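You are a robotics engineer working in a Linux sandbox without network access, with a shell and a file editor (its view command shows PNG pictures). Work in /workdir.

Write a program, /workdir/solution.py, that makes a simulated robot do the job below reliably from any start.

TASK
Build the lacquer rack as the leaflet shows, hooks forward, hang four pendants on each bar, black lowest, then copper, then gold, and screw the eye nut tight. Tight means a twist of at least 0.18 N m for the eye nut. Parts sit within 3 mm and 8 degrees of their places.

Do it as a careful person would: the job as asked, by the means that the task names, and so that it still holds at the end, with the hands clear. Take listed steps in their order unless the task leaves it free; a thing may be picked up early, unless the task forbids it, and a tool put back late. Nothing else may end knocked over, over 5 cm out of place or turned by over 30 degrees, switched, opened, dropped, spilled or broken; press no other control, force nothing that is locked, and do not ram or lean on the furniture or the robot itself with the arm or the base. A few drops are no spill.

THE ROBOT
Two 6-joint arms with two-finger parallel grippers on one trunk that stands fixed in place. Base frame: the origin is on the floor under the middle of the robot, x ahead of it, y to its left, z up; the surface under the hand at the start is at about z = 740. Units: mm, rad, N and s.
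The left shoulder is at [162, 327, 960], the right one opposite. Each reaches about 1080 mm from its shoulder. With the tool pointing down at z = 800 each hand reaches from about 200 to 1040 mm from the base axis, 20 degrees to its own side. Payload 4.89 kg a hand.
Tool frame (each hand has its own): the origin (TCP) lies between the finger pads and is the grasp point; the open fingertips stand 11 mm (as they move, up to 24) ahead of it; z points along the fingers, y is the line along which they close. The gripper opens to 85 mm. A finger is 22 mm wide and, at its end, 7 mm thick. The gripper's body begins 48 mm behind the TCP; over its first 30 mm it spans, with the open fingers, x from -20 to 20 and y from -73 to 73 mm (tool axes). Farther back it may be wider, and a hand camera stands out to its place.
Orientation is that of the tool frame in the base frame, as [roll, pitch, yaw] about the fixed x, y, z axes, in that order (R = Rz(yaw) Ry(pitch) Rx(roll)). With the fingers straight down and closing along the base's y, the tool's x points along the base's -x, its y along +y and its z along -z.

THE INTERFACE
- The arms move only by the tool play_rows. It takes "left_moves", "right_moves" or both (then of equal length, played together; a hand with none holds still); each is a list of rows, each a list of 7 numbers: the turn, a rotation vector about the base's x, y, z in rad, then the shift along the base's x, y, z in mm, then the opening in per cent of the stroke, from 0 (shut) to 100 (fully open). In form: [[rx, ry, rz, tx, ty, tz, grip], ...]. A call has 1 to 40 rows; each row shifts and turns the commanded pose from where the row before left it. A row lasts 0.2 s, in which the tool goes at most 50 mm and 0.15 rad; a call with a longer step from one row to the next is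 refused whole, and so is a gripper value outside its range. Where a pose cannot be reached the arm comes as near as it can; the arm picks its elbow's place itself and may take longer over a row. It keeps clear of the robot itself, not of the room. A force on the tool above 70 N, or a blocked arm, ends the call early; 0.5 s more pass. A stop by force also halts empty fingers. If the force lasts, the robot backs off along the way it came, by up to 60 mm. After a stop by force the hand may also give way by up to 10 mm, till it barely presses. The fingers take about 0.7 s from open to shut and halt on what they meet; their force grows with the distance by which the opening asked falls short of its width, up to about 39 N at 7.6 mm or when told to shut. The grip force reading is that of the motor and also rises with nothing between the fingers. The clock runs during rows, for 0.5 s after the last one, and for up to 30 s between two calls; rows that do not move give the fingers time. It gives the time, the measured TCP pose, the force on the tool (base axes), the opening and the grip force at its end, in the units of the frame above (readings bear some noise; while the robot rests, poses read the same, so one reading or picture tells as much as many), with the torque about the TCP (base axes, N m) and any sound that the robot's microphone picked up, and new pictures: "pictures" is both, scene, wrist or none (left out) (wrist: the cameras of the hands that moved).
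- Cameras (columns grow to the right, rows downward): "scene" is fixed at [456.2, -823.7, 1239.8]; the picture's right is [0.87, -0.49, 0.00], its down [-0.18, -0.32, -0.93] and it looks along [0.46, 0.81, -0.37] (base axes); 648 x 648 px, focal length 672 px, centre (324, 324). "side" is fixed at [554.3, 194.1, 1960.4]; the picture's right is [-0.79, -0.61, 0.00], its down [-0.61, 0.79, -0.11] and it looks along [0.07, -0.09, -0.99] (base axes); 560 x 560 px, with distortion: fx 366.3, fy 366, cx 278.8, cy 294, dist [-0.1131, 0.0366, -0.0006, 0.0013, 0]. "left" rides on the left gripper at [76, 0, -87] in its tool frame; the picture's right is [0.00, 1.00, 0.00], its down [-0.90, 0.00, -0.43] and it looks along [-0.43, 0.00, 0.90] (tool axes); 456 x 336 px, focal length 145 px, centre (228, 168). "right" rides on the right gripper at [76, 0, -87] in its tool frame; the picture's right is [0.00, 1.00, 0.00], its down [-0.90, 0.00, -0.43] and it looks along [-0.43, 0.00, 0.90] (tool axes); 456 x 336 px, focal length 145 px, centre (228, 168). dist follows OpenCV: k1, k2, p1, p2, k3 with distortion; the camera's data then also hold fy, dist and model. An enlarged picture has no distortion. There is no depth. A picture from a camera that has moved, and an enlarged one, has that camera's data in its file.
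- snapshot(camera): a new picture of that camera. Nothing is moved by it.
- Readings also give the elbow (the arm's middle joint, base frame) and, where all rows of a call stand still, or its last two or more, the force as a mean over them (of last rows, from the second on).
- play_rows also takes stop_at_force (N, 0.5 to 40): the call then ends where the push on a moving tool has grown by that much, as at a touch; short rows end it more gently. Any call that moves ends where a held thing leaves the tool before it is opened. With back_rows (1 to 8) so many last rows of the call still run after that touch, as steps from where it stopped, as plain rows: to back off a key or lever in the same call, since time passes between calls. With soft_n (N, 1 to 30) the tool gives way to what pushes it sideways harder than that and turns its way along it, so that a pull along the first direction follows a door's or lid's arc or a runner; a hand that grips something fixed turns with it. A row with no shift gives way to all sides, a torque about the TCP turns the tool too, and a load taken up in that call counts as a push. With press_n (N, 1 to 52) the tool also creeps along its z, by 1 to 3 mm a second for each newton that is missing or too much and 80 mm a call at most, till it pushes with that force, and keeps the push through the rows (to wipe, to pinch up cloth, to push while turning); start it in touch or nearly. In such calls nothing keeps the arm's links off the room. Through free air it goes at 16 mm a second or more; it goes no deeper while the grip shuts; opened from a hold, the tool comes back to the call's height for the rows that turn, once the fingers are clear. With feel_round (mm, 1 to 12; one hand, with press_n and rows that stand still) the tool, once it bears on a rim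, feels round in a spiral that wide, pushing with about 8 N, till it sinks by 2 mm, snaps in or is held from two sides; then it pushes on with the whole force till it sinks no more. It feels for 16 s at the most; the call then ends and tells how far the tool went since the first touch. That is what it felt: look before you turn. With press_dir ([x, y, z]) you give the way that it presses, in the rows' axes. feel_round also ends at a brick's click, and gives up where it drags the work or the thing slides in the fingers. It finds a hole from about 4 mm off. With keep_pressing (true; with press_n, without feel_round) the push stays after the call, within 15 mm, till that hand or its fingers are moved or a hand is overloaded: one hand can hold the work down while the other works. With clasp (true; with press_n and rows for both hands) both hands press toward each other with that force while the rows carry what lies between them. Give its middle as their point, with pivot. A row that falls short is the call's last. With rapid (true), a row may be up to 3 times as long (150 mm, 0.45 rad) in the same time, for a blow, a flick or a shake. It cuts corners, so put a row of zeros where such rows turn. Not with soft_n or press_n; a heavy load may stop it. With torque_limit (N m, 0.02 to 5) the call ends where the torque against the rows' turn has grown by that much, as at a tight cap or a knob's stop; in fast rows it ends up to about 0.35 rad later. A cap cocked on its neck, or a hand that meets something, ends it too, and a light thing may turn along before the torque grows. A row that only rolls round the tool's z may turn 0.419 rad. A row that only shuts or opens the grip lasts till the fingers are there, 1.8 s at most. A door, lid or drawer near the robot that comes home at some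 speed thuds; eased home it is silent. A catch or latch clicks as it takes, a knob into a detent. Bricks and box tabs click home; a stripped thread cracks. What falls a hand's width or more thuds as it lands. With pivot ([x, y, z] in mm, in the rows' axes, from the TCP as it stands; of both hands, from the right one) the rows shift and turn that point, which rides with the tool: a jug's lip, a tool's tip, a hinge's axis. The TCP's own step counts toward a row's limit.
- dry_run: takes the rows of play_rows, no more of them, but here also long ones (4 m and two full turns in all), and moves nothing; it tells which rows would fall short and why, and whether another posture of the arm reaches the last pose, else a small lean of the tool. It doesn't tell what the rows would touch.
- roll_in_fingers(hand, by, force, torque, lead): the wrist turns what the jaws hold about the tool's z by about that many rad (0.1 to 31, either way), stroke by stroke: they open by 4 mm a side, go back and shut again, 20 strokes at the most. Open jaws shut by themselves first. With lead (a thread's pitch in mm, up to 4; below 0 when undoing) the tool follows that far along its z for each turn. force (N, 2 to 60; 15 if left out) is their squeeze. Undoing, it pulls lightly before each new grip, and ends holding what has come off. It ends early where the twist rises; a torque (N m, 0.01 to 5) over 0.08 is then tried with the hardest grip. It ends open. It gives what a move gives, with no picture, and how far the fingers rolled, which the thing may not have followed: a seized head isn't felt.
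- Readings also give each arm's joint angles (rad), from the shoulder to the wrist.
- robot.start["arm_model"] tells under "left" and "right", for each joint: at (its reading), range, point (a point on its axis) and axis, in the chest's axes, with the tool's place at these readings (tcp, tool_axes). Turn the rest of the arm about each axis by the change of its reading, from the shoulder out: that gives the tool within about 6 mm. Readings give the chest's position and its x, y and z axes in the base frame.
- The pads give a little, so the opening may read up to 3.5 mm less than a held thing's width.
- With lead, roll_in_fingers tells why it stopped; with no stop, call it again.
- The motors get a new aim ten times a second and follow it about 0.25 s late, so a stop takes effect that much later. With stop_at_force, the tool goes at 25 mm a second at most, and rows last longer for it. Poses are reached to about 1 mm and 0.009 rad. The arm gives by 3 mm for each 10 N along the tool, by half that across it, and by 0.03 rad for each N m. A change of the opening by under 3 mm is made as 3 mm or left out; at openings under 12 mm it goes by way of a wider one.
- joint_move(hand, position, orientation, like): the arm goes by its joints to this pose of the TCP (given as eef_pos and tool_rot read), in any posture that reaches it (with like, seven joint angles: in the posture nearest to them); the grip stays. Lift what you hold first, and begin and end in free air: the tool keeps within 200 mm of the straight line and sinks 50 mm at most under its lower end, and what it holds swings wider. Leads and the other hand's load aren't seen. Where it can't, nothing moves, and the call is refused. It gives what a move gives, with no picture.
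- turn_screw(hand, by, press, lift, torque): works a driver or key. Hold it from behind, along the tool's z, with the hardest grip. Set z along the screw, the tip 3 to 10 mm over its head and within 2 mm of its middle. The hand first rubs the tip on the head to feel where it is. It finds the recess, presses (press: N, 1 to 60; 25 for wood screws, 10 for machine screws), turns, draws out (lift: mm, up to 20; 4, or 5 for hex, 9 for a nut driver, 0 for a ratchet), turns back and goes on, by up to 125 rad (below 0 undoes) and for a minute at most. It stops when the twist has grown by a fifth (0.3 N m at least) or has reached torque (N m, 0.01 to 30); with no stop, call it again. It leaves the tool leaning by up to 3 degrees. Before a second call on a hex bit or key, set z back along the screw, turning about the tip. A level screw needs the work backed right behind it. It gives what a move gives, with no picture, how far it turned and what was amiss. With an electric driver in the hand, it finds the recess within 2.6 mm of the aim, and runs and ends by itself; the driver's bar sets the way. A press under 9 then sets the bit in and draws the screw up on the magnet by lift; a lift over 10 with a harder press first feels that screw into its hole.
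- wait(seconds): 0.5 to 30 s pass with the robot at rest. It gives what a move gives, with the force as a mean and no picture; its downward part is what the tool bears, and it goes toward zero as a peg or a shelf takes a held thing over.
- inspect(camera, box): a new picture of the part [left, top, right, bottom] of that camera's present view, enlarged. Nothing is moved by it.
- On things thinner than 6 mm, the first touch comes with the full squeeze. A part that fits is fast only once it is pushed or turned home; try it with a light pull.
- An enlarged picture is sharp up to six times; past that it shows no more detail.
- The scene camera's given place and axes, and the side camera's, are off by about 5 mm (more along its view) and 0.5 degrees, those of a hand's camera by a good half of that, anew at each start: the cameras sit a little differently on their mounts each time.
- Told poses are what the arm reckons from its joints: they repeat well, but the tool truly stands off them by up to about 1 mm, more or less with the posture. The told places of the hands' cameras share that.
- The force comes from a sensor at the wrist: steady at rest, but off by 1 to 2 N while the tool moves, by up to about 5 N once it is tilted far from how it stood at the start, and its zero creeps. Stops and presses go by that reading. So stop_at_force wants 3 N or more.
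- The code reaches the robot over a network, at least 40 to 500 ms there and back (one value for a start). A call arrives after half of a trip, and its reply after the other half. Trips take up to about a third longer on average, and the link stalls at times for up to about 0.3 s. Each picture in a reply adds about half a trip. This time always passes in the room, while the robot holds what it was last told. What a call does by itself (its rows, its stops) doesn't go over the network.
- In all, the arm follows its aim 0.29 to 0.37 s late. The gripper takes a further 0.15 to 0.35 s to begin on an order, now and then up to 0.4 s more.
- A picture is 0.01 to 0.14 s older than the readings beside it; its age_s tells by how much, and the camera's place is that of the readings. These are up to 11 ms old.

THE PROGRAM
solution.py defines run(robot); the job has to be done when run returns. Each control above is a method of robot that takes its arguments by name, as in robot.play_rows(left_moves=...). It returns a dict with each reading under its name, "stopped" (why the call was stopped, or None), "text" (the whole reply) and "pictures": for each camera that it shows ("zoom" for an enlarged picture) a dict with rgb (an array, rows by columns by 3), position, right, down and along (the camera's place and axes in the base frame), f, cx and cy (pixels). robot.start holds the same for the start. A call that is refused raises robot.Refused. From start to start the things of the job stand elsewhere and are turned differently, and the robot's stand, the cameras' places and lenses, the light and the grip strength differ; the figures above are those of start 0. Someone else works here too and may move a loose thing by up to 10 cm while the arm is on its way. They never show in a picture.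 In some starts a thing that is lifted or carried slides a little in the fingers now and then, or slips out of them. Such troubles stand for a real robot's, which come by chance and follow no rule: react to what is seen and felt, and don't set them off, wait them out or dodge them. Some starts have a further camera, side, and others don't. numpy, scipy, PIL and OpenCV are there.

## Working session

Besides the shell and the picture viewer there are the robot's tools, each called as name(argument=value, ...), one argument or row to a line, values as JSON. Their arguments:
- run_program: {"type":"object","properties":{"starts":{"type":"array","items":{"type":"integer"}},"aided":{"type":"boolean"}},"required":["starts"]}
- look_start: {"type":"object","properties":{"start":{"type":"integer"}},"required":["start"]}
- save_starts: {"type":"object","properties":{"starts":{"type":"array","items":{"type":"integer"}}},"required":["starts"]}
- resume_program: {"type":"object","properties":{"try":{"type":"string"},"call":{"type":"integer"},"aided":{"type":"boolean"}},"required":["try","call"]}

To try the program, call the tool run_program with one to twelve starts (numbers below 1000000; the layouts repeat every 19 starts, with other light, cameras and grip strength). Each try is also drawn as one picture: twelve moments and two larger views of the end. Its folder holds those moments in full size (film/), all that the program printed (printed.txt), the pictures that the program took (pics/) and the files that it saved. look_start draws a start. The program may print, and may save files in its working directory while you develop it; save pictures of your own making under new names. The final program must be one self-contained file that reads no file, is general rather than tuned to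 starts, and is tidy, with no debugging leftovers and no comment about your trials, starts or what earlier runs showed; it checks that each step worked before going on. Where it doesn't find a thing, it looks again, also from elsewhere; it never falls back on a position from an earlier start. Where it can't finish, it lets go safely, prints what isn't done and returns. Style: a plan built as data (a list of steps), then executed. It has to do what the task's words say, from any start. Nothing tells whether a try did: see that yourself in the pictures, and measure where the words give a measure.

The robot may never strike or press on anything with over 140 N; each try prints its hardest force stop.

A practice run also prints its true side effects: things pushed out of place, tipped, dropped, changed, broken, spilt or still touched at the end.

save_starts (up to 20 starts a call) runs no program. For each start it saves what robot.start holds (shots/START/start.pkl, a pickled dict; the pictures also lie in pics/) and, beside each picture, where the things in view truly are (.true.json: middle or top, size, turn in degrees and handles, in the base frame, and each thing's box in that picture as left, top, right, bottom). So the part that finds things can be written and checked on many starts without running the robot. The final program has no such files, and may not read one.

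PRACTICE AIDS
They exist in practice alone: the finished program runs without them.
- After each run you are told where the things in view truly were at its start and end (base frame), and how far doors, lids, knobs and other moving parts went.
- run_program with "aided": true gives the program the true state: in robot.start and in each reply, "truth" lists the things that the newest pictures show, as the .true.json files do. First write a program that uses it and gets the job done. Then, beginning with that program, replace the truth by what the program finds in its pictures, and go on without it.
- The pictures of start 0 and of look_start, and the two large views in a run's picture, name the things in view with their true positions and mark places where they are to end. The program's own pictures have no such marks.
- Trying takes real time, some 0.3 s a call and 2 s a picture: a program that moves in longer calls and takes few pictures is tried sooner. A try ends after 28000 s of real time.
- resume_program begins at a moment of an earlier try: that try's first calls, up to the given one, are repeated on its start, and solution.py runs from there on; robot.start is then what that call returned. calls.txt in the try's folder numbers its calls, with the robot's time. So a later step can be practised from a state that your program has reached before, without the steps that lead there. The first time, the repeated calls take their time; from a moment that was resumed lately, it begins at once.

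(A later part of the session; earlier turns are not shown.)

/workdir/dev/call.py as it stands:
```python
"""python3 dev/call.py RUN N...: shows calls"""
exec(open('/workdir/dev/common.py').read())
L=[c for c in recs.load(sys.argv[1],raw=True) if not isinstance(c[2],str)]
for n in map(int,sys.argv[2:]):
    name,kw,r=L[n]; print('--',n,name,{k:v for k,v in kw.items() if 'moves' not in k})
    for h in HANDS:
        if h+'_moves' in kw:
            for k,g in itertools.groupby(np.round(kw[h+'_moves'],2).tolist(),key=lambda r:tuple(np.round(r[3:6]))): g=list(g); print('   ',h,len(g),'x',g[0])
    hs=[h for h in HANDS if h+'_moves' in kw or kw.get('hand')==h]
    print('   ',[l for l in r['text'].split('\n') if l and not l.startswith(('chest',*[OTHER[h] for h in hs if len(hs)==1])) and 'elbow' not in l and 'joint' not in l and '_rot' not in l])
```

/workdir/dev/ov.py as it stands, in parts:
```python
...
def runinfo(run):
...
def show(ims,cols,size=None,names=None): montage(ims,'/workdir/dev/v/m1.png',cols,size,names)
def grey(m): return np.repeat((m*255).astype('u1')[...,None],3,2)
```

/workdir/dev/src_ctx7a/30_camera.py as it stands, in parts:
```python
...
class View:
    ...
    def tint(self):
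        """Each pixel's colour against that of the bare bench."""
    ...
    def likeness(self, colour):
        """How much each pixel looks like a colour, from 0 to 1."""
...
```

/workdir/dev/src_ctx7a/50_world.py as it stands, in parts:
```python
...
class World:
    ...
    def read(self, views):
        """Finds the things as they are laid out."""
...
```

run_program(
  starts=[3,4,5,6,9,10,11,12],
  aided=true,
)

```text
start 3: the program ran to its end; ended at 953 s after 413 calls; force stops 0; side effects: none; picture: runs/021_start3/film.png
truly, at the start (base frame, mm): rack foot middle [766.0, -77.0, 859.0], turned 74.0 degrees; spacer sleeve middle [948.0, 92.0, 767.0], turned 44.0 degrees; hook bar middle [594.0, -20.0, 748.0], turned 100.0 degrees; black fan pendant middle [705.0, 85.0, 770.0], turned -90.0 degrees; black fan pendant middle [741.0, -325.0, 770.0], turned -90.0 degrees; black fan pendant middle [813.0, 85.0, 770.0], turned -90.0 degrees; black fan pendant middle [849.0, -325.0, 770.0], turned -90.0 degrees; spacer sleeve middle [853.0, 163.0, 767.0], turned 177.0 degrees; hook bar middle [900.0, -150.0, 748.0], turned -93.0 degrees; copper fan pendant middle [705.0, -325.0, 770.0], turned -90.0 degrees; copper fan pendant middle [777.0, 85.0, 770.0], turned -90.0 degrees; copper fan pendant middle [813.0, -325.0, 770.0], turned -90.0 degrees; copper fan pendant middle [885.0, 85.0, 770.0], turned -90.0 degrees; spacer sleeve middle [825.0, -198.0, 767.0], turned 90.0 degrees; hook bar middle [974.0, -120.0, 748.0], turned -90.0 degrees; gold fan pendant middle [741.0, 85.0, 770.0], turned -90.0 degrees
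truly, at the end (base frame, mm): rack foot middle [533.0, -126.0, 859.0], turned 75.0 degrees; spacer sleeve middle [948.0, 92.0, 767.0], turned 44.0 degrees; hook bar middle [619.0, 190.0, 748.0], turned -169.0 degrees; black fan pendant middle [705.0, 85.0, 770.0], turned -90.0 degrees; black fan pendant middle [675.0, -188.0, 742.0], turned -84.0 degrees; black fan pendant middle [813.0, 85.0, 770.0], turned -90.0 degrees; black fan pendant middle [849.0, -325.0, 770.0], turned -90.0 degrees; spacer sleeve middle [853.0, 163.0, 767.0], turned 177.0 degrees; hook bar middle [878.0, -120.0, 748.0], turned -93.0 degrees; copper fan pendant middle [705.0, -325.0, 770.0], turned -90.0 degrees; copper fan pendant middle [777.0, 85.0, 770.0], turned -90.0 degrees; copper fan pendant middle [813.0, -325.0, 770.0], turned -90.0 degrees; copper fan pendant middle [885.0, 85.0, 770.0], turned -90.0 degrees; spacer sleeve middle [509.0, -120.0, 783.0], turned 135.0 degrees; hook bar middle [520.0, -122.0, 818.0], turned 75.0 degrees; gold fan pendant middle [741.0, 85.0, 770.0], turned -90.0 degrees
sleeve 1: INJECTED drop
black pendant 1: INJECTED drop
black pendant 1: the black pendant isn't where it was
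black pendant 1: the black pendant isn't where it was
black pendant 1: the black pendant isn't where it was
black pendant 1: the black pendant isn't where it was
ABORT too many troubles: the black pendant isn't where it was
[413 calls, wall 1616 s, cpu 255 s, began 17:23:45]

start 4: the program ran to its end; ended at 900 s after 373 calls; force stops 0; side effects: none; picture: runs/021_start4/film.png
truly, at the start (base frame, mm): rack foot middle [784.0, 26.0, 859.0], turned -95.0 degrees; spacer sleeve middle [800.0, 311.0, 767.0], turned 162.0 degrees; hook bar middle [587.0, 8.0, 748.0], turned -137.0 degrees; black fan pendant middle [705.0, 235.0, 770.0], turned -90.0 degrees; black fan pendant middle [741.0, -175.0, 770.0], turned -90.0 degrees; black fan pendant middle [813.0, 235.0, 770.0], turned -90.0 degrees; black fan pendant middle [849.0, -175.0, 770.0], turned -90.0 degrees; spacer sleeve middle [677.0, 313.0, 767.0], turned -154.0 degrees; hook bar middle [891.0, 46.0, 748.0], turned 94.0 degrees; copper fan pendant middle [705.0, -175.0, 770.0], turned -90.0 degrees; copper fan pendant middle [777.0, 235.0, 770.0], turned -90.0 degrees; copper fan pendant middle [813.0, -175.0, 770.0], turned -90.0 degrees; copper fan pendant middle [885.0, 235.0, 770.0], turned -90.0 degrees; spacer sleeve middle [838.0, -233.0, 767.0], turned -2.0 degrees; hook bar middle [967.0, 43.0, 748.0], turned -89.0 degrees; gold fan pendant middle [741.0, 235.0, 770.0], turned -90.0 degrees
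truly, at the end (base frame, mm): rack foot middle [545.0, 28.0, 859.0], turned -94.0 degrees; spacer sleeve middle [800.0, 311.0, 767.0], turned 162.0 degrees; hook bar middle [609.0, -262.0, 748.0], turned -94.0 degrees; black fan pendant middle [554.0, 192.0, 742.0], turned -159.0 degrees; black fan pendant middle [741.0, -175.0, 770.0], turned -90.0 degrees; black fan pendant middle [813.0, 235.0, 770.0], turned -90.0 degrees; black fan pendant middle [849.0, -175.0, 770.0], turned -90.0 degrees; spacer sleeve middle [570.0, 27.0, 783.0], turned 105.0 degrees; hook bar middle [891.0, 46.0, 748.0], turned 94.0 degrees; copper fan pendant middle [705.0, -175.0, 770.0], turned -90.0 degrees; copper fan pendant middle [777.0, 235.0, 770.0], turned -90.0 degrees; copper fan pendant middle [813.0, -175.0, 770.0], turned -90.0 degrees; copper fan pendant middle [885.0, 235.0, 770.0], turned -90.0 degrees; spacer sleeve middle [838.0, -233.0, 767.0], turned -2.0 degrees; hook bar middle [558.0, 27.0, 818.0], turned -94.0 degrees; gold fan pendant middle [741.0, 235.0, 770.0], turned -90.0 degrees
clear the foot's way: INJECTED drop
clear the foot's way: something is in the way at the bar
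black pendant 1: INJECTED drop
clear the foot's way: the black pendant isn't where it was
clear the foot's way: the black pendant isn't where it was
clear the foot's way: the black pendant isn't where it was
ABORT too many troubles: the black pendant isn't where it was
[373 calls, wall 1487 s, cpu 169 s, began 17:23:13]

start 5: the program did not end by itself; ended at 718 s after 253 calls; force stops 0; side effects: none; picture: runs/021_start5/film.png
truly, at the start (base frame, mm): rack foot middle [755.0, 30.0, 859.0], turned -90.0 degrees; spacer sleeve middle [760.0, 154.0, 767.0], turned -113.0 degrees; hook bar middle [563.0, 74.0, 748.0], turned -54.0 degrees; black fan pendant middle [655.0, 235.0, 770.0], turned -90.0 degrees; black fan pendant middle [691.0, -175.0, 770.0], turned -90.0 degrees; black fan pendant middle [763.0, 235.0, 770.0], turned -90.0 degrees; black fan pendant middle [799.0, -175.0, 770.0], turned -90.0 degrees; spacer sleeve middle [794.0, 331.0, 767.0], turned -136.0 degrees; hook bar middle [861.0, 30.0, 748.0], turned -90.0 degrees; copper fan pendant middle [655.0, -175.0, 770.0], turned -90.0 degrees; copper fan pendant middle [727.0, 235.0, 770.0], turned -90.0 degrees; copper fan pendant middle [763.0, -175.0, 770.0], turned -90.0 degrees; copper fan pendant middle [835.0, 235.0, 770.0], turned -90.0 degrees; spacer sleeve middle [699.0, -103.0, 767.0], turned 139.0 degrees; hook bar middle [924.0, 30.0, 748.0], turned -90.0 degrees; gold fan pendant middle [691.0, 235.0, 770.0], turned -90.0 degrees
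truly, at the end (base frame, mm): rack foot middle [497.0, 27.0, 859.0], turned -90.0 degrees; spacer sleeve middle [760.0, 154.0, 767.0], turned -113.0 degrees; hook bar middle [510.0, 27.0, 818.0], turned -90.0 degrees; black fan pendant middle [684.0, 203.0, 763.0], turned -164.0 degrees; black fan pendant middle [691.0, -175.0, 770.0], turned -90.0 degrees; black fan pendant middle [763.0, 234.0, 770.0], turned -90.0 degrees; black fan pendant middle [799.0, -175.0, 770.0], turned -90.0 degrees; spacer sleeve middle [794.0, 331.0, 767.0], turned -136.0 degrees; hook bar middle [861.0, 30.0, 748.0], turned -90.0 degrees; copper fan pendant middle [655.0, -175.0, 770.0], turned -90.0 degrees; copper fan pendant middle [727.0, 235.0, 770.0], turned -90.0 degrees; copper fan pendant middle [763.0, -175.0, 770.0], turned -90.0 degrees; copper fan pendant middle [835.0, 235.0, 770.0], turned -90.0 degrees; spacer sleeve middle [522.0, 27.0, 783.0], turned -18.0 degrees; hook bar middle [717.0, 12.0, 748.0], turned 149.0 degrees; gold fan pendant middle [693.0, 235.0, 770.0], turned -90.0 degrees
sleeve 1: INJECTED drop
black pendant 1: stopped in row 5 (left hand): the held thing left the tool; the commanded pose is now the measured one
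black pendant 1: stopped in row 6 (left hand): the held thing left the tool; the commanded pose is now the measured one

start 6: the program ran to its end; ended at 990 s after 428 calls; force stops 0; side effects: none; picture: runs/021_start6/film.png
truly, at the start (base frame, mm): rack foot middle [786.0, 146.0, 859.0], turned 66.0 degrees; spacer sleeve middle [828.0, 429.0, 767.0], turned -118.0 degrees; hook bar middle [621.0, 96.0, 748.0], turned -100.0 degrees; black fan pendant middle [705.0, 285.0, 770.0], turned -90.0 degrees; black fan pendant middle [741.0, -125.0, 770.0], turned -90.0 degrees; black fan pendant middle [813.0, 285.0, 770.0], turned -90.0 degrees; black fan pendant middle [849.0, -125.0, 770.0], turned -90.0 degrees; spacer sleeve middle [661.0, 347.0, 767.0], turned 22.0 degrees; hook bar middle [911.0, 76.0, 748.0], turned -88.0 degrees; copper fan pendant middle [705.0, -125.0, 770.0], turned -90.0 degrees; copper fan pendant middle [777.0, 285.0, 770.0], turned -90.0 degrees; copper fan pendant middle [813.0, -125.0, 770.0], turned -90.0 degrees; copper fan pendant middle [885.0, 285.0, 770.0], turned -90.0 degrees; spacer sleeve middle [1020.0, -185.0, 767.0], turned 138.0 degrees; hook bar middle [974.0, 80.0, 748.0], turned -90.0 degrees; gold fan pendant middle [741.0, 285.0, 770.0], turned -90.0 degrees
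truly, at the end (base frame, mm): rack foot middle [541.0, 87.0, 859.0], turned 76.0 degrees; spacer sleeve middle [828.0, 429.0, 767.0], turned -118.0 degrees; hook bar middle [594.0, 379.0, 748.0], turned 20.0 degrees; black fan pendant middle [705.0, 285.0, 770.0], turned -90.0 degrees; black fan pendant middle [795.0, 63.0, 742.0], turned -15.0 degrees; black fan pendant middle [639.0, 116.0, 742.0], turned -69.0 degrees; black fan pendant middle [526.0, 53.0, 800.0], turned 75.0 degrees; spacer sleeve middle [517.0, 93.0, 783.0], turned -97.0 degrees; hook bar middle [911.0, 76.0, 748.0], turned -88.0 degrees; copper fan pendant middle [705.0, -125.0, 770.0], turned -90.0 degrees; copper fan pendant middle [777.0, 285.0, 770.0], turned -90.0 degrees; copper fan pendant middle [813.0, -125.0, 770.0], turned -90.0 degrees; copper fan pendant middle [885.0, 285.0, 770.0], turned -90.0 degrees; spacer sleeve middle [1020.0, -185.0, 767.0], turned 138.0 degrees; hook bar middle [528.0, 90.0, 818.0], turned 75.0 degrees; gold fan pendant middle [741.0, 285.0, 770.0], turned -90.0 degrees
slide the foot within reach: stopped in row 26 (left hand): the held thing left the tool; the commanded pose is now the measured one
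bar 1: the bar isn't where it was
black pendant 1: INJECTED drop
black pendant 2: the black pendant isn't where it was
black pendant 2: INJECTED drop
clear the foot's way: the black pendant isn't where it was
ABORT too many troubles: the black pendant isn't where it was
[428 calls, wall 1642 s, cpu 175 s, began 17:23:13]

start 9: the program ran to its end; ended at 995 s after 427 calls; force stops 0; side effects: none; picture: runs/021_start9/film.png
truly, at the start (base frame, mm): rack foot middle [724.0, -50.0, 859.0], turned 161.0 degrees; spacer sleeve middle [843.0, 206.0, 767.0], turned 28.0 degrees; hook bar middle [508.0, -57.0, 748.0], turned -104.0 degrees; black fan pendant middle [655.0, 135.0, 770.0], turned -90.0 degrees; black fan pendant middle [691.0, -275.0, 770.0], turned -90.0 degrees; black fan pendant middle [763.0, 135.0, 770.0], turned -90.0 degrees; black fan pendant middle [799.0, -275.0, 770.0], turned -90.0 degrees; spacer sleeve middle [624.0, 209.0, 767.0], turned 173.0 degrees; hook bar middle [861.0, -70.0, 748.0], turned -90.0 degrees; copper fan pendant middle [655.0, -275.0, 770.0], turned -90.0 degrees; copper fan pendant middle [727.0, 135.0, 770.0], turned -90.0 degrees; copper fan pendant middle [763.0, -275.0, 770.0], turned -90.0 degrees; copper fan pendant middle [835.0, 135.0, 770.0], turned -90.0 degrees; spacer sleeve middle [952.0, -326.0, 767.0], turned 153.0 degrees; hook bar middle [924.0, -70.0, 748.0], turned -90.0 degrees; gold fan pendant middle [691.0, 135.0, 770.0], turned -90.0 degrees
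truly, at the end (base frame, mm): rack foot middle [487.0, -48.0, 859.0], turned 161.0 degrees; spacer sleeve middle [843.0, 206.0, 767.0], turned 28.0 degrees; hook bar middle [483.0, -61.0, 818.0], turned 161.0 degrees; black fan pendant middle [521.0, -66.0, 799.0], turned 161.0 degrees; black fan pendant middle [592.0, -91.0, 798.0], turned 161.0 degrees; black fan pendant middle [450.0, -41.0, 800.0], turned 161.0 degrees; black fan pendant middle [398.0, 36.0, 764.0], turned 162.0 degrees; spacer sleeve middle [479.0, -72.0, 783.0], turned 139.0 degrees; hook bar middle [861.0, -70.0, 748.0], turned -90.0 degrees; copper fan pendant middle [655.0, -275.0, 770.0], turned -90.0 degrees; copper fan pendant middle [727.0, 135.0, 770.0], turned -90.0 degrees; copper fan pendant middle [763.0, -275.0, 770.0], turned -90.0 degrees; copper fan pendant middle [835.0, 135.0, 770.0], turned -90.0 degrees; spacer sleeve middle [952.0, -326.0, 767.0], turned 153.0 degrees; hook bar middle [755.0, -82.0, 748.0], turned -121.0 degrees; gold fan pendant middle [691.0, 135.0, 770.0], turned -90.0 degrees
clear the foot's way: INJECTED drop
black pendant 4: INJECTED drop
clear the foot's way: the fingers missed the black pendant
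clear the foot's way: the fingers missed the black pendant
clear the foot's way: the fingers missed the black pendant
clear the foot's way: the fingers missed the black pendant
ABORT too many troubles: the black pendant isn't where it was
[427 calls, wall 1675 s, cpu 163 s, began 17:23:13]

start 10: the program ran to its end; ended at 891 s after 429 calls; force stops 0; side effects: none; picture: runs/021_start10/film.png
truly, at the start (base frame, mm): rack foot middle [805.0, -120.0, 859.0], turned -90.0 degrees; spacer sleeve middle [713.0, 174.0, 767.0], turned -174.0 degrees; hook bar middle [560.0, -125.0, 748.0], turned -52.0 degrees; black fan pendant middle [705.0, 85.0, 770.0], turned -90.0 degrees; black fan pendant middle [741.0, -325.0, 770.0], turned -90.0 degrees; black fan pendant middle [813.0, 85.0, 770.0], turned -90.0 degrees; black fan pendant middle [849.0, -325.0, 770.0], turned -90.0 degrees; spacer sleeve middle [703.0, 3.0, 767.0], turned -19.0 degrees; hook bar middle [911.0, -120.0, 748.0], turned -90.0 degrees; copper fan pendant middle [705.0, -325.0, 770.0], turned -90.0 degrees; copper fan pendant middle [777.0, 85.0, 770.0], turned -90.0 degrees; copper fan pendant middle [813.0, -325.0, 770.0], turned -90.0 degrees; copper fan pendant middle [885.0, 85.0, 770.0], turned -90.0 degrees; spacer sleeve middle [828.0, -234.0, 767.0], turned -164.0 degrees; hook bar middle [974.0, -120.0, 748.0], turned -90.0 degrees; gold fan pendant middle [741.0, 85.0, 770.0], turned -90.0 degrees
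truly, at the end (base frame, mm): rack foot middle [546.0, -122.0, 859.0], turned -90.0 degrees; spacer sleeve middle [713.0, 174.0, 767.0], turned -174.0 degrees; hook bar middle [560.0, -122.0, 818.0], turned -91.0 degrees; black fan pendant middle [552.0, -85.0, 799.0], turned -91.0 degrees; black fan pendant middle [741.0, -326.0, 770.0], turned -91.0 degrees; black fan pendant middle [552.0, -160.0, 801.0], turned -91.0 degrees; black fan pendant middle [553.0, -11.0, 797.0], turned -90.0 degrees; spacer sleeve middle [571.0, -122.0, 783.0], turned 40.0 degrees; hook bar middle [911.0, -120.0, 748.0], turned -90.0 degrees; copper fan pendant middle [705.0, -325.0, 770.0], turned -90.0 degrees; copper fan pendant middle [777.0, 85.0, 770.0], turned -90.0 degrees; copper fan pendant middle [813.0, -325.0, 770.0], turned -90.0 degrees; copper fan pendant middle [885.0, 85.0, 770.0], turned -90.0 degrees; spacer sleeve middle [828.0, -234.0, 767.0], turned -164.0 degrees; hook bar middle [484.0, -509.0, 748.0], turned 88.0 degrees; gold fan pendant middle [741.0, 85.0, 770.0], turned -90.0 degrees
clear the foot's way: INJECTED drop
sleeve 1: INJECTED drop
black pendant 2: INJECTED drop
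black pendant 4: no grip on the black pendant is free
black pendant 4: no grip on the black pendant is free
black pendant 4: no grip on the black pendant is free
black pendant 4: no grip on the black pendant is free
ABORT too many troubles: no grip on the black pendant is free
[429 calls, wall 1477 s, cpu 156 s, began 17:23:43]

start 11: the program ran to its end; ended at 1385 s after 541 calls; force stops 0; side effects: none; picture: runs/021_start11/film.png
truly, at the start (base frame, mm): rack foot middle [753.0, -57.0, 859.0], turned -86.0 degrees; spacer sleeve middle [989.0, 272.0, 767.0], turned 148.0 degrees; hook bar middle [569.0, -95.0, 748.0], turned -119.0 degrees; black fan pendant middle [705.0, 185.0, 770.0], turned -90.0 degrees; black fan pendant middle [741.0, -225.0, 770.0], turned -90.0 degrees; black fan pendant middle [813.0, 185.0, 770.0], turned -90.0 degrees; black fan pendant middle [849.0, -225.0, 770.0], turned -90.0 degrees; spacer sleeve middle [887.0, 248.0, 767.0], turned 104.0 degrees; hook bar middle [880.0, -24.0, 748.0], turned -101.0 degrees; copper fan pendant middle [705.0, -225.0, 770.0], turned -90.0 degrees; copper fan pendant middle [777.0, 185.0, 770.0], turned -90.0 degrees; copper fan pendant middle [813.0, -225.0, 770.0], turned -90.0 degrees; copper fan pendant middle [885.0, 185.0, 770.0], turned -90.0 degrees; spacer sleeve middle [942.0, -282.0, 767.0], turned 11.0 degrees; hook bar middle [970.0, -2.0, 748.0], turned -91.0 degrees; gold fan pendant middle [741.0, 185.0, 770.0], turned -90.0 degrees
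truly, at the end (base frame, mm): rack foot middle [546.0, -24.0, 859.0], turned -86.0 degrees; spacer sleeve middle [989.0, 272.0, 767.0], turned 148.0 degrees; hook bar middle [550.0, -325.0, 748.0], turned -119.0 degrees; black fan pendant middle [426.0, 223.0, 742.0], turned 159.0 degrees; black fan pendant middle [555.0, -62.0, 800.0], turned -86.0 degrees; black fan pendant middle [550.0, 14.0, 799.0], turned -86.0 degrees; black fan pendant middle [545.0, 89.0, 798.0], turned -86.0 degrees; spacer sleeve middle [887.0, 248.0, 767.0], turned 104.0 degrees; hook bar middle [880.0, -24.0, 748.0], turned -101.0 degrees; copper fan pendant middle [705.0, -225.0, 770.0], turned -90.0 degrees; copper fan pendant middle [777.0, 185.0, 770.0], turned -90.0 degrees; copper fan pendant middle [813.0, -225.0, 770.0], turned -90.0 degrees; copper fan pendant middle [885.0, 185.0, 770.0], turned -90.0 degrees; spacer sleeve middle [571.0, -22.0, 783.0], turned 105.0 degrees; hook bar middle [560.0, -23.0, 818.0], turned -86.0 degrees; gold fan pendant middle [741.0, 185.0, 770.0], turned -90.0 degrees
lay the far parts within reach: stopped in row 1 (right hand): the held thing left the tool; the commanded pose is now the measured one
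lay the far parts within reach: the fingers missed the nut
lay the far parts within reach: INJECTED drop
black pendant 1: INJECTED drop
black pendant 4: no loose pendant is in sight
black pendant 4: no loose pendant is in sight
ABORT too many troubles: no loose pendant is in sight
[541 calls, wall 2178 s, cpu 280 s, began 17:23:44]

start 12: the program ran to its end; ended at 989 s after 405 calls; force stops 0; side effects: none; picture: runs/021_start12/film.png
truly, at the start (base frame, mm): rack foot middle [724.0, 61.0, 859.0], turned 75.0 degrees; spacer sleeve middle [978.0, 286.0, 767.0], turned 135.0 degrees; hook bar middle [551.0, 4.0, 748.0], turned 84.0 degrees; black fan pendant middle [655.0, 235.0, 770.0], turned -90.0 degrees; black fan pendant middle [691.0, -175.0, 770.0], turned -90.0 degrees; black fan pendant middle [763.0, 235.0, 770.0], turned -90.0 degrees; black fan pendant middle [799.0, -175.0, 770.0], turned -90.0 degrees; spacer sleeve middle [911.0, 206.0, 767.0], turned 69.0 degrees; hook bar middle [849.0, 3.0, 748.0], turned -86.0 degrees; copper fan pendant middle [655.0, -175.0, 770.0], turned -90.0 degrees; copper fan pendant middle [727.0, 235.0, 770.0], turned -90.0 degrees; copper fan pendant middle [763.0, -175.0, 770.0], turned -90.0 degrees; copper fan pendant middle [835.0, 235.0, 770.0], turned -90.0 degrees; spacer sleeve middle [713.0, -234.0, 767.0], turned -177.0 degrees; hook bar middle [922.0, 31.0, 748.0], turned -90.0 degrees; gold fan pendant middle [691.0, 235.0, 770.0], turned -90.0 degrees
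truly, at the end (base frame, mm): rack foot middle [505.0, 22.0, 859.0], turned 75.0 degrees; spacer sleeve middle [978.0, 286.0, 767.0], turned 135.0 degrees; hook bar middle [541.0, 279.0, 748.0], turned 21.0 degrees; black fan pendant middle [509.0, 60.0, 800.0], turned 76.0 degrees; black fan pendant middle [490.0, -12.0, 799.0], turned 76.0 degrees; black fan pendant middle [471.0, -86.0, 799.0], turned -104.0 degrees; black fan pendant middle [655.0, -95.0, 742.0], turned 1.0 degrees; spacer sleeve middle [481.0, 28.0, 783.0], turned -51.0 degrees; hook bar middle [849.0, 3.0, 748.0], turned -86.0 degrees; copper fan pendant middle [655.0, -175.0, 770.0], turned -90.0 degrees; copper fan pendant middle [727.0, 235.0, 770.0], turned -90.0 degrees; copper fan pendant middle [763.0, -175.0, 770.0], turned -90.0 degrees; copper fan pendant middle [835.0, 235.0, 770.0], turned -90.0 degrees; spacer sleeve middle [560.0, -300.0, 767.0], turned -176.0 degrees; hook bar middle [492.0, 26.0, 818.0], turned 76.0 degrees; gold fan pendant middle [691.0, 235.0, 770.0], turned -90.0 degrees
clear the foot's way: INJECTED drop
black pendant 3: INJECTED drop
black pendant 4: no grip on the black pendant is free
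black pendant 4: no grip on the black pendant is free
black pendant 4: no grip on the black pendant is free
black pendant 4: no grip on the black pendant is free
ABORT too many troubles: no grip on the black pendant is free
[405 calls, wall 1623 s, cpu 180 s, began 17:23:41]
```

```bash
cd /workdir; cat runs/021_start5/printed.txt | tail -5; ls runs/021_start5; tail -32 runs/021_start5/trace.txt | cut -c1-200; tail -3 runs/021_start5/calls.txt | cut -c1-200
```

```text
sleeve 1: INJECTED drop
black pendant 1: stopped in row 5 (left hand): the held thing left the tool; the commanded pose is now the measured one
black pendant 1: stopped in row 6 (left hand): the held thing left the tool; the commanded pose is now the measured one
calls.txt
film
film.png
pics
printed.txt
rec.pkl
solution.py
trace.txt
[193 520s] suspects black (683,203,765)up(0.34,0.00,0.94) black (602,192,770)up(-0.06,-0.01,1.00) black (492,27,742)up(1.00,0.00,0.00) black (459,465,765)up(0.34,0.00,0.94) black (706,-406,756)up(0.82
[193 520s] EXAMINE black (683,203,765)up(0.34,0.00,0.94)
[200 550s] best_spin m0.59 n386 at (683.6,203.2,762.6) up(0.40,-0.50,-0.77)
[200 550s] search_fallen m0.59 n391 at (683.6,203.2,762.7) up(0.40,-0.52,-0.75)
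[200 550s]   -> black (684,203,763)up(0.40,-0.50,-0.77)
[200 550s] PICK black pendant (763,235,770) left w50 lean15>0 s2 -> (502,65,800) up (0.00,0.00,1.00)
[202 578s]   fit see_resting pendant m0.71 e0.00 n206 d (-0.5,0.3,0.1) (0.1,-3.9,0.0) at (762.1,235.0,770.1) -179.9
[203 583s]    play l 8 {'stop_': 10} (750.0,234.7,783.5) F (0.1,0.1,1.2) gap 60.1 
[204 586s]    play l 1 {} (750.1,234.7,784.0) F (0.8,0.7,2.6) gap 49.5 
[205 588s] TROUBLE stopped in row 6 (left hand): the held thing left the tool; the commanded pose is now the measured one
[206 590s]    play l 1 {} (684.9,251.4,872.2) F (0.5,-0.3,-0.2) gap 0.0 
[207 592s]    play l 1 {} (684.9,251.4,872.2) F (0.6,0.5,-0.2) gap 60.8 
[209 597s]    play l 2 {} (500.4,410.7,1050.6) F (0.9,0.1,-1.1) gap 85.0 
[212 601s]    play l 7 {} (509.8,159.3,1049.7) F (0.3,1.7,-0.4) gap 85.0 
[215 607s]    play l 14 {} (680.4,191.2,1049.8) F (-2.9,0.8,-0.4) gap 85.0 
[218 612s]    play l 14 {} (729.7,159.9,1049.6) F (-0.1,1.1,0.3) gap 85.0 
[221 617s]    play l 8 {} (719.7,429.6,1050.7) F (0.7,0.7,-0.2) gap 85.0 
[224 624s]    play l 21 {} (879.7,430.1,1080.7) F (0.5,0.2,0.1) gap 85.0 
[227 628s]    play l 7 {} (860.5,169.5,1079.8) F (-0.4,1.1,0.0) gap 85.0 
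[230 632s]    play l 7 {} (879.1,430.3,1079.3) F (0.4,-0.2,0.1) gap 85.0 
[231 637s]    play l 21 {} (499.1,410.3,1050.0) F (0.8,0.5,0.6) gap 85.0 
[231 637s] follow_foot (521.7,27.3,740.0)
[238 649s]   fit measure_rack foot m0.89 e0.91 n330 d (0.2,0.1,0.0) (0.0,0.0,0.0) at (521.9,27.4,740.0) -180.0
[238 649s]   fit measure_rack post m0.31 e0.00 n282 d (-0.4,-0.2,0.0) (0.0,0.0,0.0) at (521.6,27.2,740.0) -180.0
[244 664s]   fit see_seated pendant m0.05 e0.00 n168 d (1.3,0.0,2.7) (0.0,1.6,-0.0) at (503.0,64.7,802.7) -180.0
[244 664s] review [('pendant', 'black')]
[244 664s] suspects black (763,235,770)up(0.00,0.00,1.00) black (697,252,770)up(-0.07,-0.00,1.00) black (602,192,770)up(-0.06,-0.01,1.00) black (492,27,742)up(1.00,0.00,0.00) black (762,234,765)up(0.3
[244 664s] EXAMINE black (763,235,770)up(0.00,0.00,1.00)
[251 692s] best_spin m0.54 n252 at (763.1,234.2,767.2) up(-0.07,0.04,-1.00)
[251 692s] search_fallen m0.58 n235 at (763.4,235.4,764.7) up(0.02,0.44,-0.90)
[251 692s]   -> black (763,235,765)up(0.02,0.44,-0.90)
[251 692s] PICK black pendant (691,-175,770) right w50 lean15>0 s2 -> (502,65,800) up (0.00,0.00,1.00)
251 692.3 s inspect
252 714.2 s play_rows
253 717.3 s play_rows
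```

```bash
cd /workdir && cat > dev/tp.sh <<'EOF'
# dev/tp.sh RUN PATTERN [after] [nth]: the trace after the nth match
n=$(grep -n "$2" runs/$1/trace.txt | sed -n "${4:-1}p" | cut -d: -f1)
tail -n +$n runs/$1/trace.txt | grep -Ev "play l [0-9]+ \{\} .* gap 85|fit see_seated|fit measure_rack|follow_foot" | sed -e 's/stopped in row \([0-9]*\) ([a-z]* hand): /ROW\1 /; s/; the commanded.*//; s/the force on the tool changed by as much as was asked.*/touch/; s/    play/ p/' | head -${3:-20} | cut -c1-${5:-170}
EOF
for s in 3 4; do echo "== $s"; bash dev/tp.sh 021_start$s INJECTED 16 2; done
```

```text
== 3
[191 476s] TROUBLE INJECTED drop
[192 478s] p r 1 {} (642.4,-238.7,849.0) F (-0.2,-1.5,-0.6) gap 0.0 
[193 479s] p r 1 {} (642.4,-238.7,849.0) F (0.0,-1.1,-0.7) gap 60.0 
[229 532s] review [('pendant', 'black')]
[229 532s] suspects black (642,-232,769)up(0.22,-0.01,0.98) black (538,-127,742)up(1.00,0.00,0.00) black (675,-188,742)up(1.00,0.00,0.00) black (752,94,765)up(0.34,0.00,0
[229 532s] EXAMINE black (642,-232,769)up(0.22,-0.01,0.98)
[235 554s] best_spin m0.01 n442 at (641.9,-231.9,769.3) up(0.22,0.49,-0.84)
[235 554s] search_fallen m0.56 n523 at (674.8,-187.5,741.4) up(1.00,0.02,0.00)
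[235 554s]   -> black (675,-188,742)up(1.00,0.00,-0.00)
[235 554s] PICK black pendant (675,-188,742) right w50 lean30>165 s7 -> (518,-161,800) up (0.00,0.00,1.00)
[237 579s]   fit see_resting pendant m0.15 e0.00 n296 d (-0.2,-0.5,0.0) (-0.0,-0.0,1.7) at (674.6,-188.0,741.5) 14.3
[237 579s] TROUBLE the black pendant isn't where it was
[273 630s] review [('pendant', 'black')]
[273 630s] suspects black (675,-188,742)up(1.00,0.00,-0.00) black (642,-232,769)up(0.22,-0.01,0.98) black (538,-127,742)up(1.00,0.00,0.00) black (674,-188,742)up(1.00,0.0
[273 630s] EXAMINE black (675,-188,742)up(1.00,0.00,-0.00)
[279 653s] best_spin m0.53 n499 at (674.5,-187.7,741.4) up(1.00,0.01,0.02)
== 4
[187 499s] TROUBLE INJECTED drop
[188 501s] p l 1 {} (487.1,69.8,831.6) F (-0.2,0.4,0.0) gap 0.0 
[189 503s] p l 1 {} (487.1,69.8,831.6) F (0.2,0.1,0.1) gap 60.0 
[226 562s] review [('pendant', 'black')]
[226 562s] suspects black (497,69,770)up(-0.00,-0.00,1.00) black (539,29,742)up(1.00,0.00,0.00) black (1180,-342,765)up(0.34,0.00,0.94) black (553,193,742)up(1.00,0.00,0.
[226 562s] EXAMINE black (497,69,770)up(-0.00,-0.00,1.00)
[233 588s] best_spin m0.05 n337 at (498.2,69.3,768.4) up(0.15,0.99,-0.01)
[233 588s] search_fallen m0.88 n210 at (554.1,193.1,740.4) up(1.00,0.03,0.03)
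[233 588s]   -> black (554,193,742)up(1.00,0.00,-0.00)
[233 588s] PICK black pendant (554,193,742) left w50 lean0>157 s12 -> (560,270,742) up (1.00,0.00,-0.00)
[235 603s]   fit see_resting pendant m0.32 e0.00 n291 d (-0.3,-0.3,0.0) (-0.0,-0.0,-1.3) at (553.8,192.8,741.5) -24.6
[235 603s] TROUBLE the black pendant isn't where it was
[272 662s] review [('pendant', 'black')]
[272 662s] suspects black (554,193,742)up(1.00,0.00,-0.00) black (497,69,770)up(-0.00,-0.00,1.00) black (539,29,742)up(1.00,0.00,0.00) black (1173,252,765)up(0.34,0.00,0.
[272 662s] EXAMINE black (554,193,742)up(1.00,0.00,-0.00)
[279 687s] best_spin m0.53 n491 at (554.1,192.4,740.0) up(1.00,0.01,0.00)
```

```bash
cd /workdir && python3 dev/call.py 021_start5 252 253 2>&1 | cut -c1-400 | tail -12; cat > /tmp/t1.py <<'EOF'
exec(open('/workdir/dev/ov.py').read())
ims=[]
for run,calls in (('021_start3',(233,235,237)),('021_start4',(231,233,235))):
    V=runinfo(run)
    for c in calls:
        v=V[c]; ims.append(v.raw)
    ims.append(grey(v.likeness('black')))
    print(v.bench, v.tint[168-20:168+20:10,228-60:228+61:30].round(2).reshape(-1,3).T)
show(ims,4)
EOF
python3 /tmp/t1.py
```

```text
-- 252 play_rows {}
    left 17 x [-0.03, 0.02, -0.12, -16.24, 11.68, 10.69, 100.0]
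    left 1 x [0.0, 0.0, 0.0, 0.0, 0.0, 0.0, 100.0]
    ['time: 714.2', 'left_eef_pos: [501.3, 410.3, 1050.1]', 'left_contact_force: [1.0, 0.5, 0.2]', 'left_ft_torque: [-0.08, 0.11, 0.0]', 'left_finger_gap: 85.0', 'left_gripper_force: 0.1']
Traceback (most recent call last):
  File "/workdir/dev/call.py", line 5, in <module>
    name,kw,r=L[n]; print('--',n,name,{k:v for k,v in kw.items() if 'moves' not in k})
              ~^^^
IndexError: list index out of range
[0.21 0.43 4.77] [[-0.19 -0.23 -0.22 -0.22 -0.21 -0.22 -0.19 -0.2  -0.21 -0.22 -0.2  -0.21 -0.14 -0.21 -0.21 -0.2  -0.2  -0.01 -0.18 -0.18]
 [-0.49 -0.47 -0.45 -0.45 -0.44 -0.45 -0.49 -0.48 -0.46 -0.45 -0.47 -0.48 -0.42 -0.46 -0.46 -0.48 -0.46 -0.09 -0.49 -0.49]
 [-0.49 -0.52 -0.55 -0.74 -0.69 -0.44 -0.49 -0.73 -0.6  -0.73 -0.46 -0.48 -0.57 -0.6  -0.73 -0.42 -0.54 -0.46 -0.63 -0.7 ]]
[0.18 0.44 4.71] [[-0.22 -0.23 -0.21 -0.22 -0.24 -0.21 -0.24 -0.21 -0.2  -0.24 -0.22 -0.22 -0.21 -0.23 -0.21 -0.21 -0.25 -0.2  -0.2  -0.22]
 [-0.48 -0.49 -0.49 -0.49 -0.48 -0.49 -0.47 -0.49 -0.49 -0.46 -0.49 -0.47 -0.48 -0.48 -0.47 -0.49 -0.51 -0.45 -0.46 -0.48]
 [-0.28 -0.29 -0.34 -0.47 -0.63 -0.19 -0.37 -0.39 -0.52 -0.58 -0.23 -0.26 -0.37 -0.46 -0.63 -0.2  -1.08 -0.37 -0.49 -0.57]]
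```

View /workdir/dev/v/m1.png

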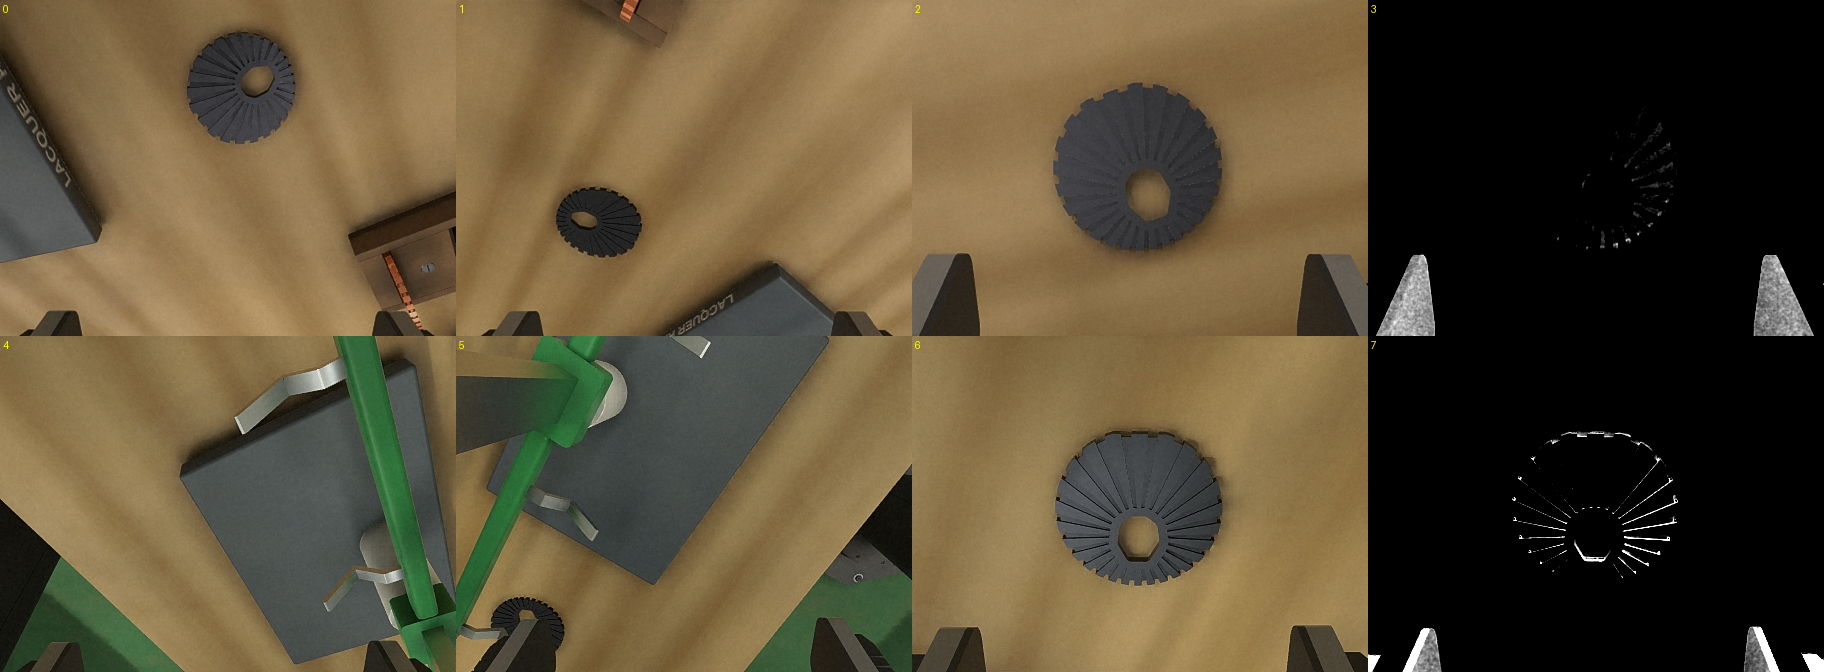

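```bash
cd /workdir && echo == 9; bash dev/tp.sh 021_start9 INJECTED 15 2; echo == 12;  bash dev/tp.sh 021_start12 INJECTED 40 2 | grep -v "^\S* \S* p \|see_" | head -14; echo == 10; bash dev/tp.sh 021_start10 INJECTED 14 3 | grep -v "^\S* \S* p \|see_"; echo == 11; bash dev/tp.sh 021_start11 TROUBLE 28 1; echo == 4; bash dev/tp.sh 021_start4 INJECTED 24 1
```

```text
== 9
[184 472s] TROUBLE INJECTED drop
[185 474s] p r 1 {} (400.8,44.1,830.8) F (0.8,0.4,0.4) gap 0.0 
[186 476s] p r 1 {} (400.8,44.1,830.8) F (0.5,0.4,0.2) gap 60.3 
[222 533s] review [('pendant', 'black')]
[222 533s] suspects black (398,35,770)up(0.00,-0.00,1.00) black (489,-43,742)up(1.00,0.00,0.00) black (397,32,765)up(0.34,0.00,0.94) black (678,-489,765)up(0.34,0.00,0.94
[222 533s] EXAMINE black (398,35,770)up(0.00,-0.00,1.00)
[229 559s] best_spin m0.55 n431 at (398.2,36.9,763.4) up(0.01,-0.00,1.00)
[229 559s] search_fallen m0.55 n429 at (398.2,37.0,763.0) up(-0.01,0.01,1.00)
[229 559s]   -> black (398,37,765)up(-0.01,0.01,1.00)
[229 559s] PICK black pendant (398,37,765) left w50 lean51>-108 s-0 -> (470,120,742) up (1.00,0.00,0.00)
[231 575s]   fit see_resting pendant m0.53 e0.00 n296 d (0.8,2.9,0.0) (0.0,-0.0,0.2) at (399.0,39.9,764.6) 71.7
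[232 579s] p l 9 {'stop_': 10} (406.3,63.3,763.8) F (-1.5,-1.3,-1.5) gap 60.3 
[233 581s] p l 1 {} (406.3,63.3,763.8) F (-2.0,-1.9,-1.1) gap 0.0 
[234 583s] p l 1 {} (406.3,63.3,763.8) F (-1.6,-1.2,-1.3) gap 60.0 
[235 585s] TROUBLE the fingers missed the black pendant
== 12
[174 485s] TROUBLE INJECTED drop
[213 554s] review [('pendant', 'black')]
[213 554s] suspects black (638,-126,769)up(0.21,-0.00,0.98) black (509,21,742)up(1.00,0.00,0.00) black (655,-95,742)up(1.00,0.00,0.00) black (719,-262,765)up(0.34,0.00,0.
[213 554s] EXAMINE black (638,-126,769)up(0.21,-0.00,0.98)
[219 578s] best_spin m0.07 n448 at (639.5,-126.7,769.8) up(0.20,-0.86,-0.47)
[219 578s] search_fallen m0.55 n328 at (690.9,-180.6,764.9) up(-0.05,-0.01,-1.00)
[219 578s]   -> black (691,-181,765)up(-0.05,-0.01,-1.00)
[219 578s] PICK nut (770,-61,740) right w26 lean0>-170 s12 -> (680,0,740) up (0.00,-0.00,1.00)
[228 617s] EXAMINE nut(680,0,749)up(0.00,-0.00,1.00)
[235 638s] best_spin m0.89 n461 at (679.1,0.4,740.3) up(-0.00,0.00,1.00)
[235 638s] search_fallen m0.90 n460 at (679.1,0.5,740.3) up(-0.00,0.00,1.00)
[235 638s]   -> nut(679,0,749)up(0.00,0.00,1.00)
[235 638s] PICK black pendant (762,235,770) left w50 lean6>-180 s3 -> (470,-85,800) up (0.00,0.00,1.00)
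[241 671s]   fit <genexpr> pendant m0.43 e0.00 n274 d (0.6,-0.2,0.8) (0.1,2.5,-0.0) at (523.7,-100.6,817.8) -15.3
== 10
[217 510s] TROUBLE INJECTED drop
[255 566s] review [('pendant', 'black')]
[255 566s] suspects black (738,-325,770)up(0.00,0.00,1.00) black (1072,660,765)up(0.34,0.00,0.94) black (635,-255,770)up(-0.04,-0.00,1.00) black (541,-123,742)up(1.00,0.0
[255 566s] EXAMINE black (738,-325,770)up(0.00,0.00,1.00)
[261 588s] best_spin m0.54 n296 at (740.4,-326.6,765.9) up(0.05,0.56,0.83)
[261 588s] search_fallen m0.57 n225 at (741.2,-325.2,763.4) up(0.02,0.46,-0.89)
[261 588s]   -> black (741,-325,764)up(0.02,0.46,-0.89)
[261 588s] PICK black pendant (813,84,770) left w50 lean15>-0 s1 -> (551,-160,800) up (0.00,0.00,1.00)
[268 622s]   fit <genexpr> pendant m0.59 e0.00 n293 d (-0.6,-0.0,0.5) (0.6,0.7,0.0) at (494.3,-160.5,817.0) -179.8
== 11
[65 139s] TROUBLE ROW1 the held thing left the tool
[96 187s] review [('nut', 'gold')]
[96 187s] suspects nut(1032,-288,754)up(-0.94,-0.11,-0.31) nut(1011,-295,754)up(-0.95,0.00,-0.32) nut(550,-23,754)up(-0.95,0.00,-0.32) nut(1175,-600,754)up(-0.92,0.22,-0.
[96 187s] EXAMINE nut(1032,-288,754)up(-0.94,-0.11,-0.31)
[103 207s] best_spin m0.83 n665 at (1031.4,-295.8,755.9) up(-0.94,-0.16,-0.31)
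[103 207s] search_fallen m0.84 n661 at (1031.2,-295.8,756.0) up(-0.94,-0.17,-0.31)
[103 207s]   -> nut(1032,-288,754)up(-0.95,0.00,-0.32)
[103 207s] PICK nut (1031,-296,757) right wNone lean38>8 s2 -> (950,-150,757) up (-0.95,0.00,-0.32)
[105 224s]   fit see_resting nut m0.75 e0.00 n305 d (-0.3,-0.0,0.0) (-1.1,-9.1,3.4) at (1030.9,-295.8,756.6) -68.6
[106 228s] p r 8 {'stop_': 10} (1017.9,-292.0,778.1) F (0.7,0.1,0.8) gap 46.4 
[107 230s] p r 1 {} (1018.0,-292.1,778.5) F (0.7,0.1,0.9) gap 0.0 
[108 232s] p r 1 {} (1018.0,-292.2,778.2) F (1.3,0.3,0.2) gap 45.6 
[109 234s] TROUBLE the fingers missed the nut
[140 282s] review [('nut', 'gold')]
[140 282s] suspects nut(1046,-280,754)up(-0.93,-0.16,-0.32) nut(1032,-288,754)up(-0.95,0.00,-0.32) nut(1011,-295,754)up(-0.95,0.00,-0.32) nut(550,-23,754)up(-0.95,0.00,-0
[140 282s] EXAMINE nut(1046,-280,754)up(-0.93,-0.16,-0.32)
[147 302s] best_spin m0.84 n676 at (1046.4,-288.4,755.9) up(0.93,0.24,-0.27)
[147 302s] search_fallen m0.84 n677 at (1046.4,-288.4,755.9) up(-0.93,-0.25,-0.27)
[147 302s]   -> nut(1046,-280,754)up(-0.95,0.00,-0.32)
[147 302s] PICK nut (1046,-288,757) right wNone lean38>0 s1 -> (950,-90,757) up (-0.95,0.00,-0.32)
[149 318s]   fit see_resting nut m0.72 e0.00 n358 d (-0.7,0.6,0.0) (0.1,-16.2,2.9) at (1045.6,-287.7,756.6) -47.7
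[150 322s] p r 8 {'stop_': 10} (1033.1,-281.4,778.2) F (0.9,0.2,1.0) gap 46.4 
[151 325s] p r 1 {} (1033.0,-281.4,778.6) F (0.8,0.0,2.5) gap 19.2 
[152 328s] TROUBLE INJECTED drop
[153 330s] p r 1 {} (899.4,-113.2,854.0) F (1.5,-0.4,-0.1) gap 0.0 
[154 332s] p r 1 {} (899.4,-113.2,854.0) F (1.4,-0.4,0.0) gap 45.6 
[185 380s] review [('nut', 'gold')]
[185 380s] suspects nut(938,-144,754)up(-0.92,-0.21,-0.33) nut(909,-104,759)up(-0.95,0.00,-0.32) nut(1032,-288,754)up(-0.95,0.00,-0.32) nut(1011,-295,754)up(-0.95,0.00,-0
== 4
[30 63s] TROUBLE INJECTED drop
[31 64s] p l 1 {} (589.5,-269.4,788.0) F (-0.3,0.5,-0.2) gap 0.0 
[32 66s] p l 1 {} (589.4,-269.4,788.0) F (-0.1,0.4,0.2) gap 36.0 
[34 72s] p l 3 {} (455.0,445.9,1060.3) F (-0.3,0.0,0.0) gap 84.7 
[37 75s] p l 7 {} (464.7,194.5,1060.4) F (-0.6,0.4,0.0) gap 84.7 
[40 80s] p l 14 {} (635.9,225.0,1060.6) F (-0.1,-0.8,0.8) gap 84.7 
[43 84s] p l 14 {} (685.2,194.8,1060.3) F (-1.1,0.2,0.1) gap 84.7 
[46 87s] p l 8 {} (674.6,464.9,1060.4) F (-0.3,-0.6,0.0) gap 84.7 
[49 93s] p l 21 {} (835.1,465.2,1090.1) F (-0.2,0.2,-0.5) gap 84.7 
[52 96s] p l 7 {} (814.4,204.5,1090.2) F (0.5,0.3,0.1) gap 84.7 
[55 98s] p l 7 {} (879.7,430.5,1079.7) F (0.4,-0.4,0.3) gap 84.7 
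[56 104s] p l 21 {} (499.5,410.0,1050.0) F (0.2,0.0,0.1) gap 84.7 
[56 104s] review [('bar', 'green')]
[56 104s] suspects bar(594,-181,749)up(0.00,0.00,1.00) bar(590,-270,754)up(-0.00,0.00,1.00) bar(779,26,749)up(0.00,0.00,1.00) bar(1050,-20,751)up(1.00,0.00,0.00)
[56 104s] EXAMINE bar(594,-181,749)up(0.00,0.00,1.00)
[62 129s] best_spin m0.94 n734 at (594.3,-181.3,741.5) up(0.01,-0.00,1.00)
[62 129s] search_fallen m0.94 n735 at (594.3,-181.3,741.6) up(0.01,-0.00,1.00)
[62 129s]   -> bar(594,-181,749)up(-0.00,-0.00,1.00)
[62 129s] PICK bar (594,-181,740) right w22 lean0>85 s12 -> (590,-300,740) up (-0.00,-0.00,1.00)
[64 154s]   fit see_resting bar m0.97 e0.86 n234 d (0.2,-0.0,0.0) (0.0,0.0,-0.1) at (594.6,-181.4,740.0) 177.2
[65 159s] p r 8 {'stop_': 10} (595.2,-181.6,771.2) F (-0.5,0.4,0.5) gap 36.0 ROW8 touch
[66 160s] p r 1 {} (595.3,-181.6,771.3) F (-0.9,0.5,0.7) gap 36.0 
[67 162s] TROUBLE something is in the way at the bar
[69 168s] p l 2 {} (480.1,385.1,1075.3) F (-0.3,0.1,0.1) gap 84.7 
```

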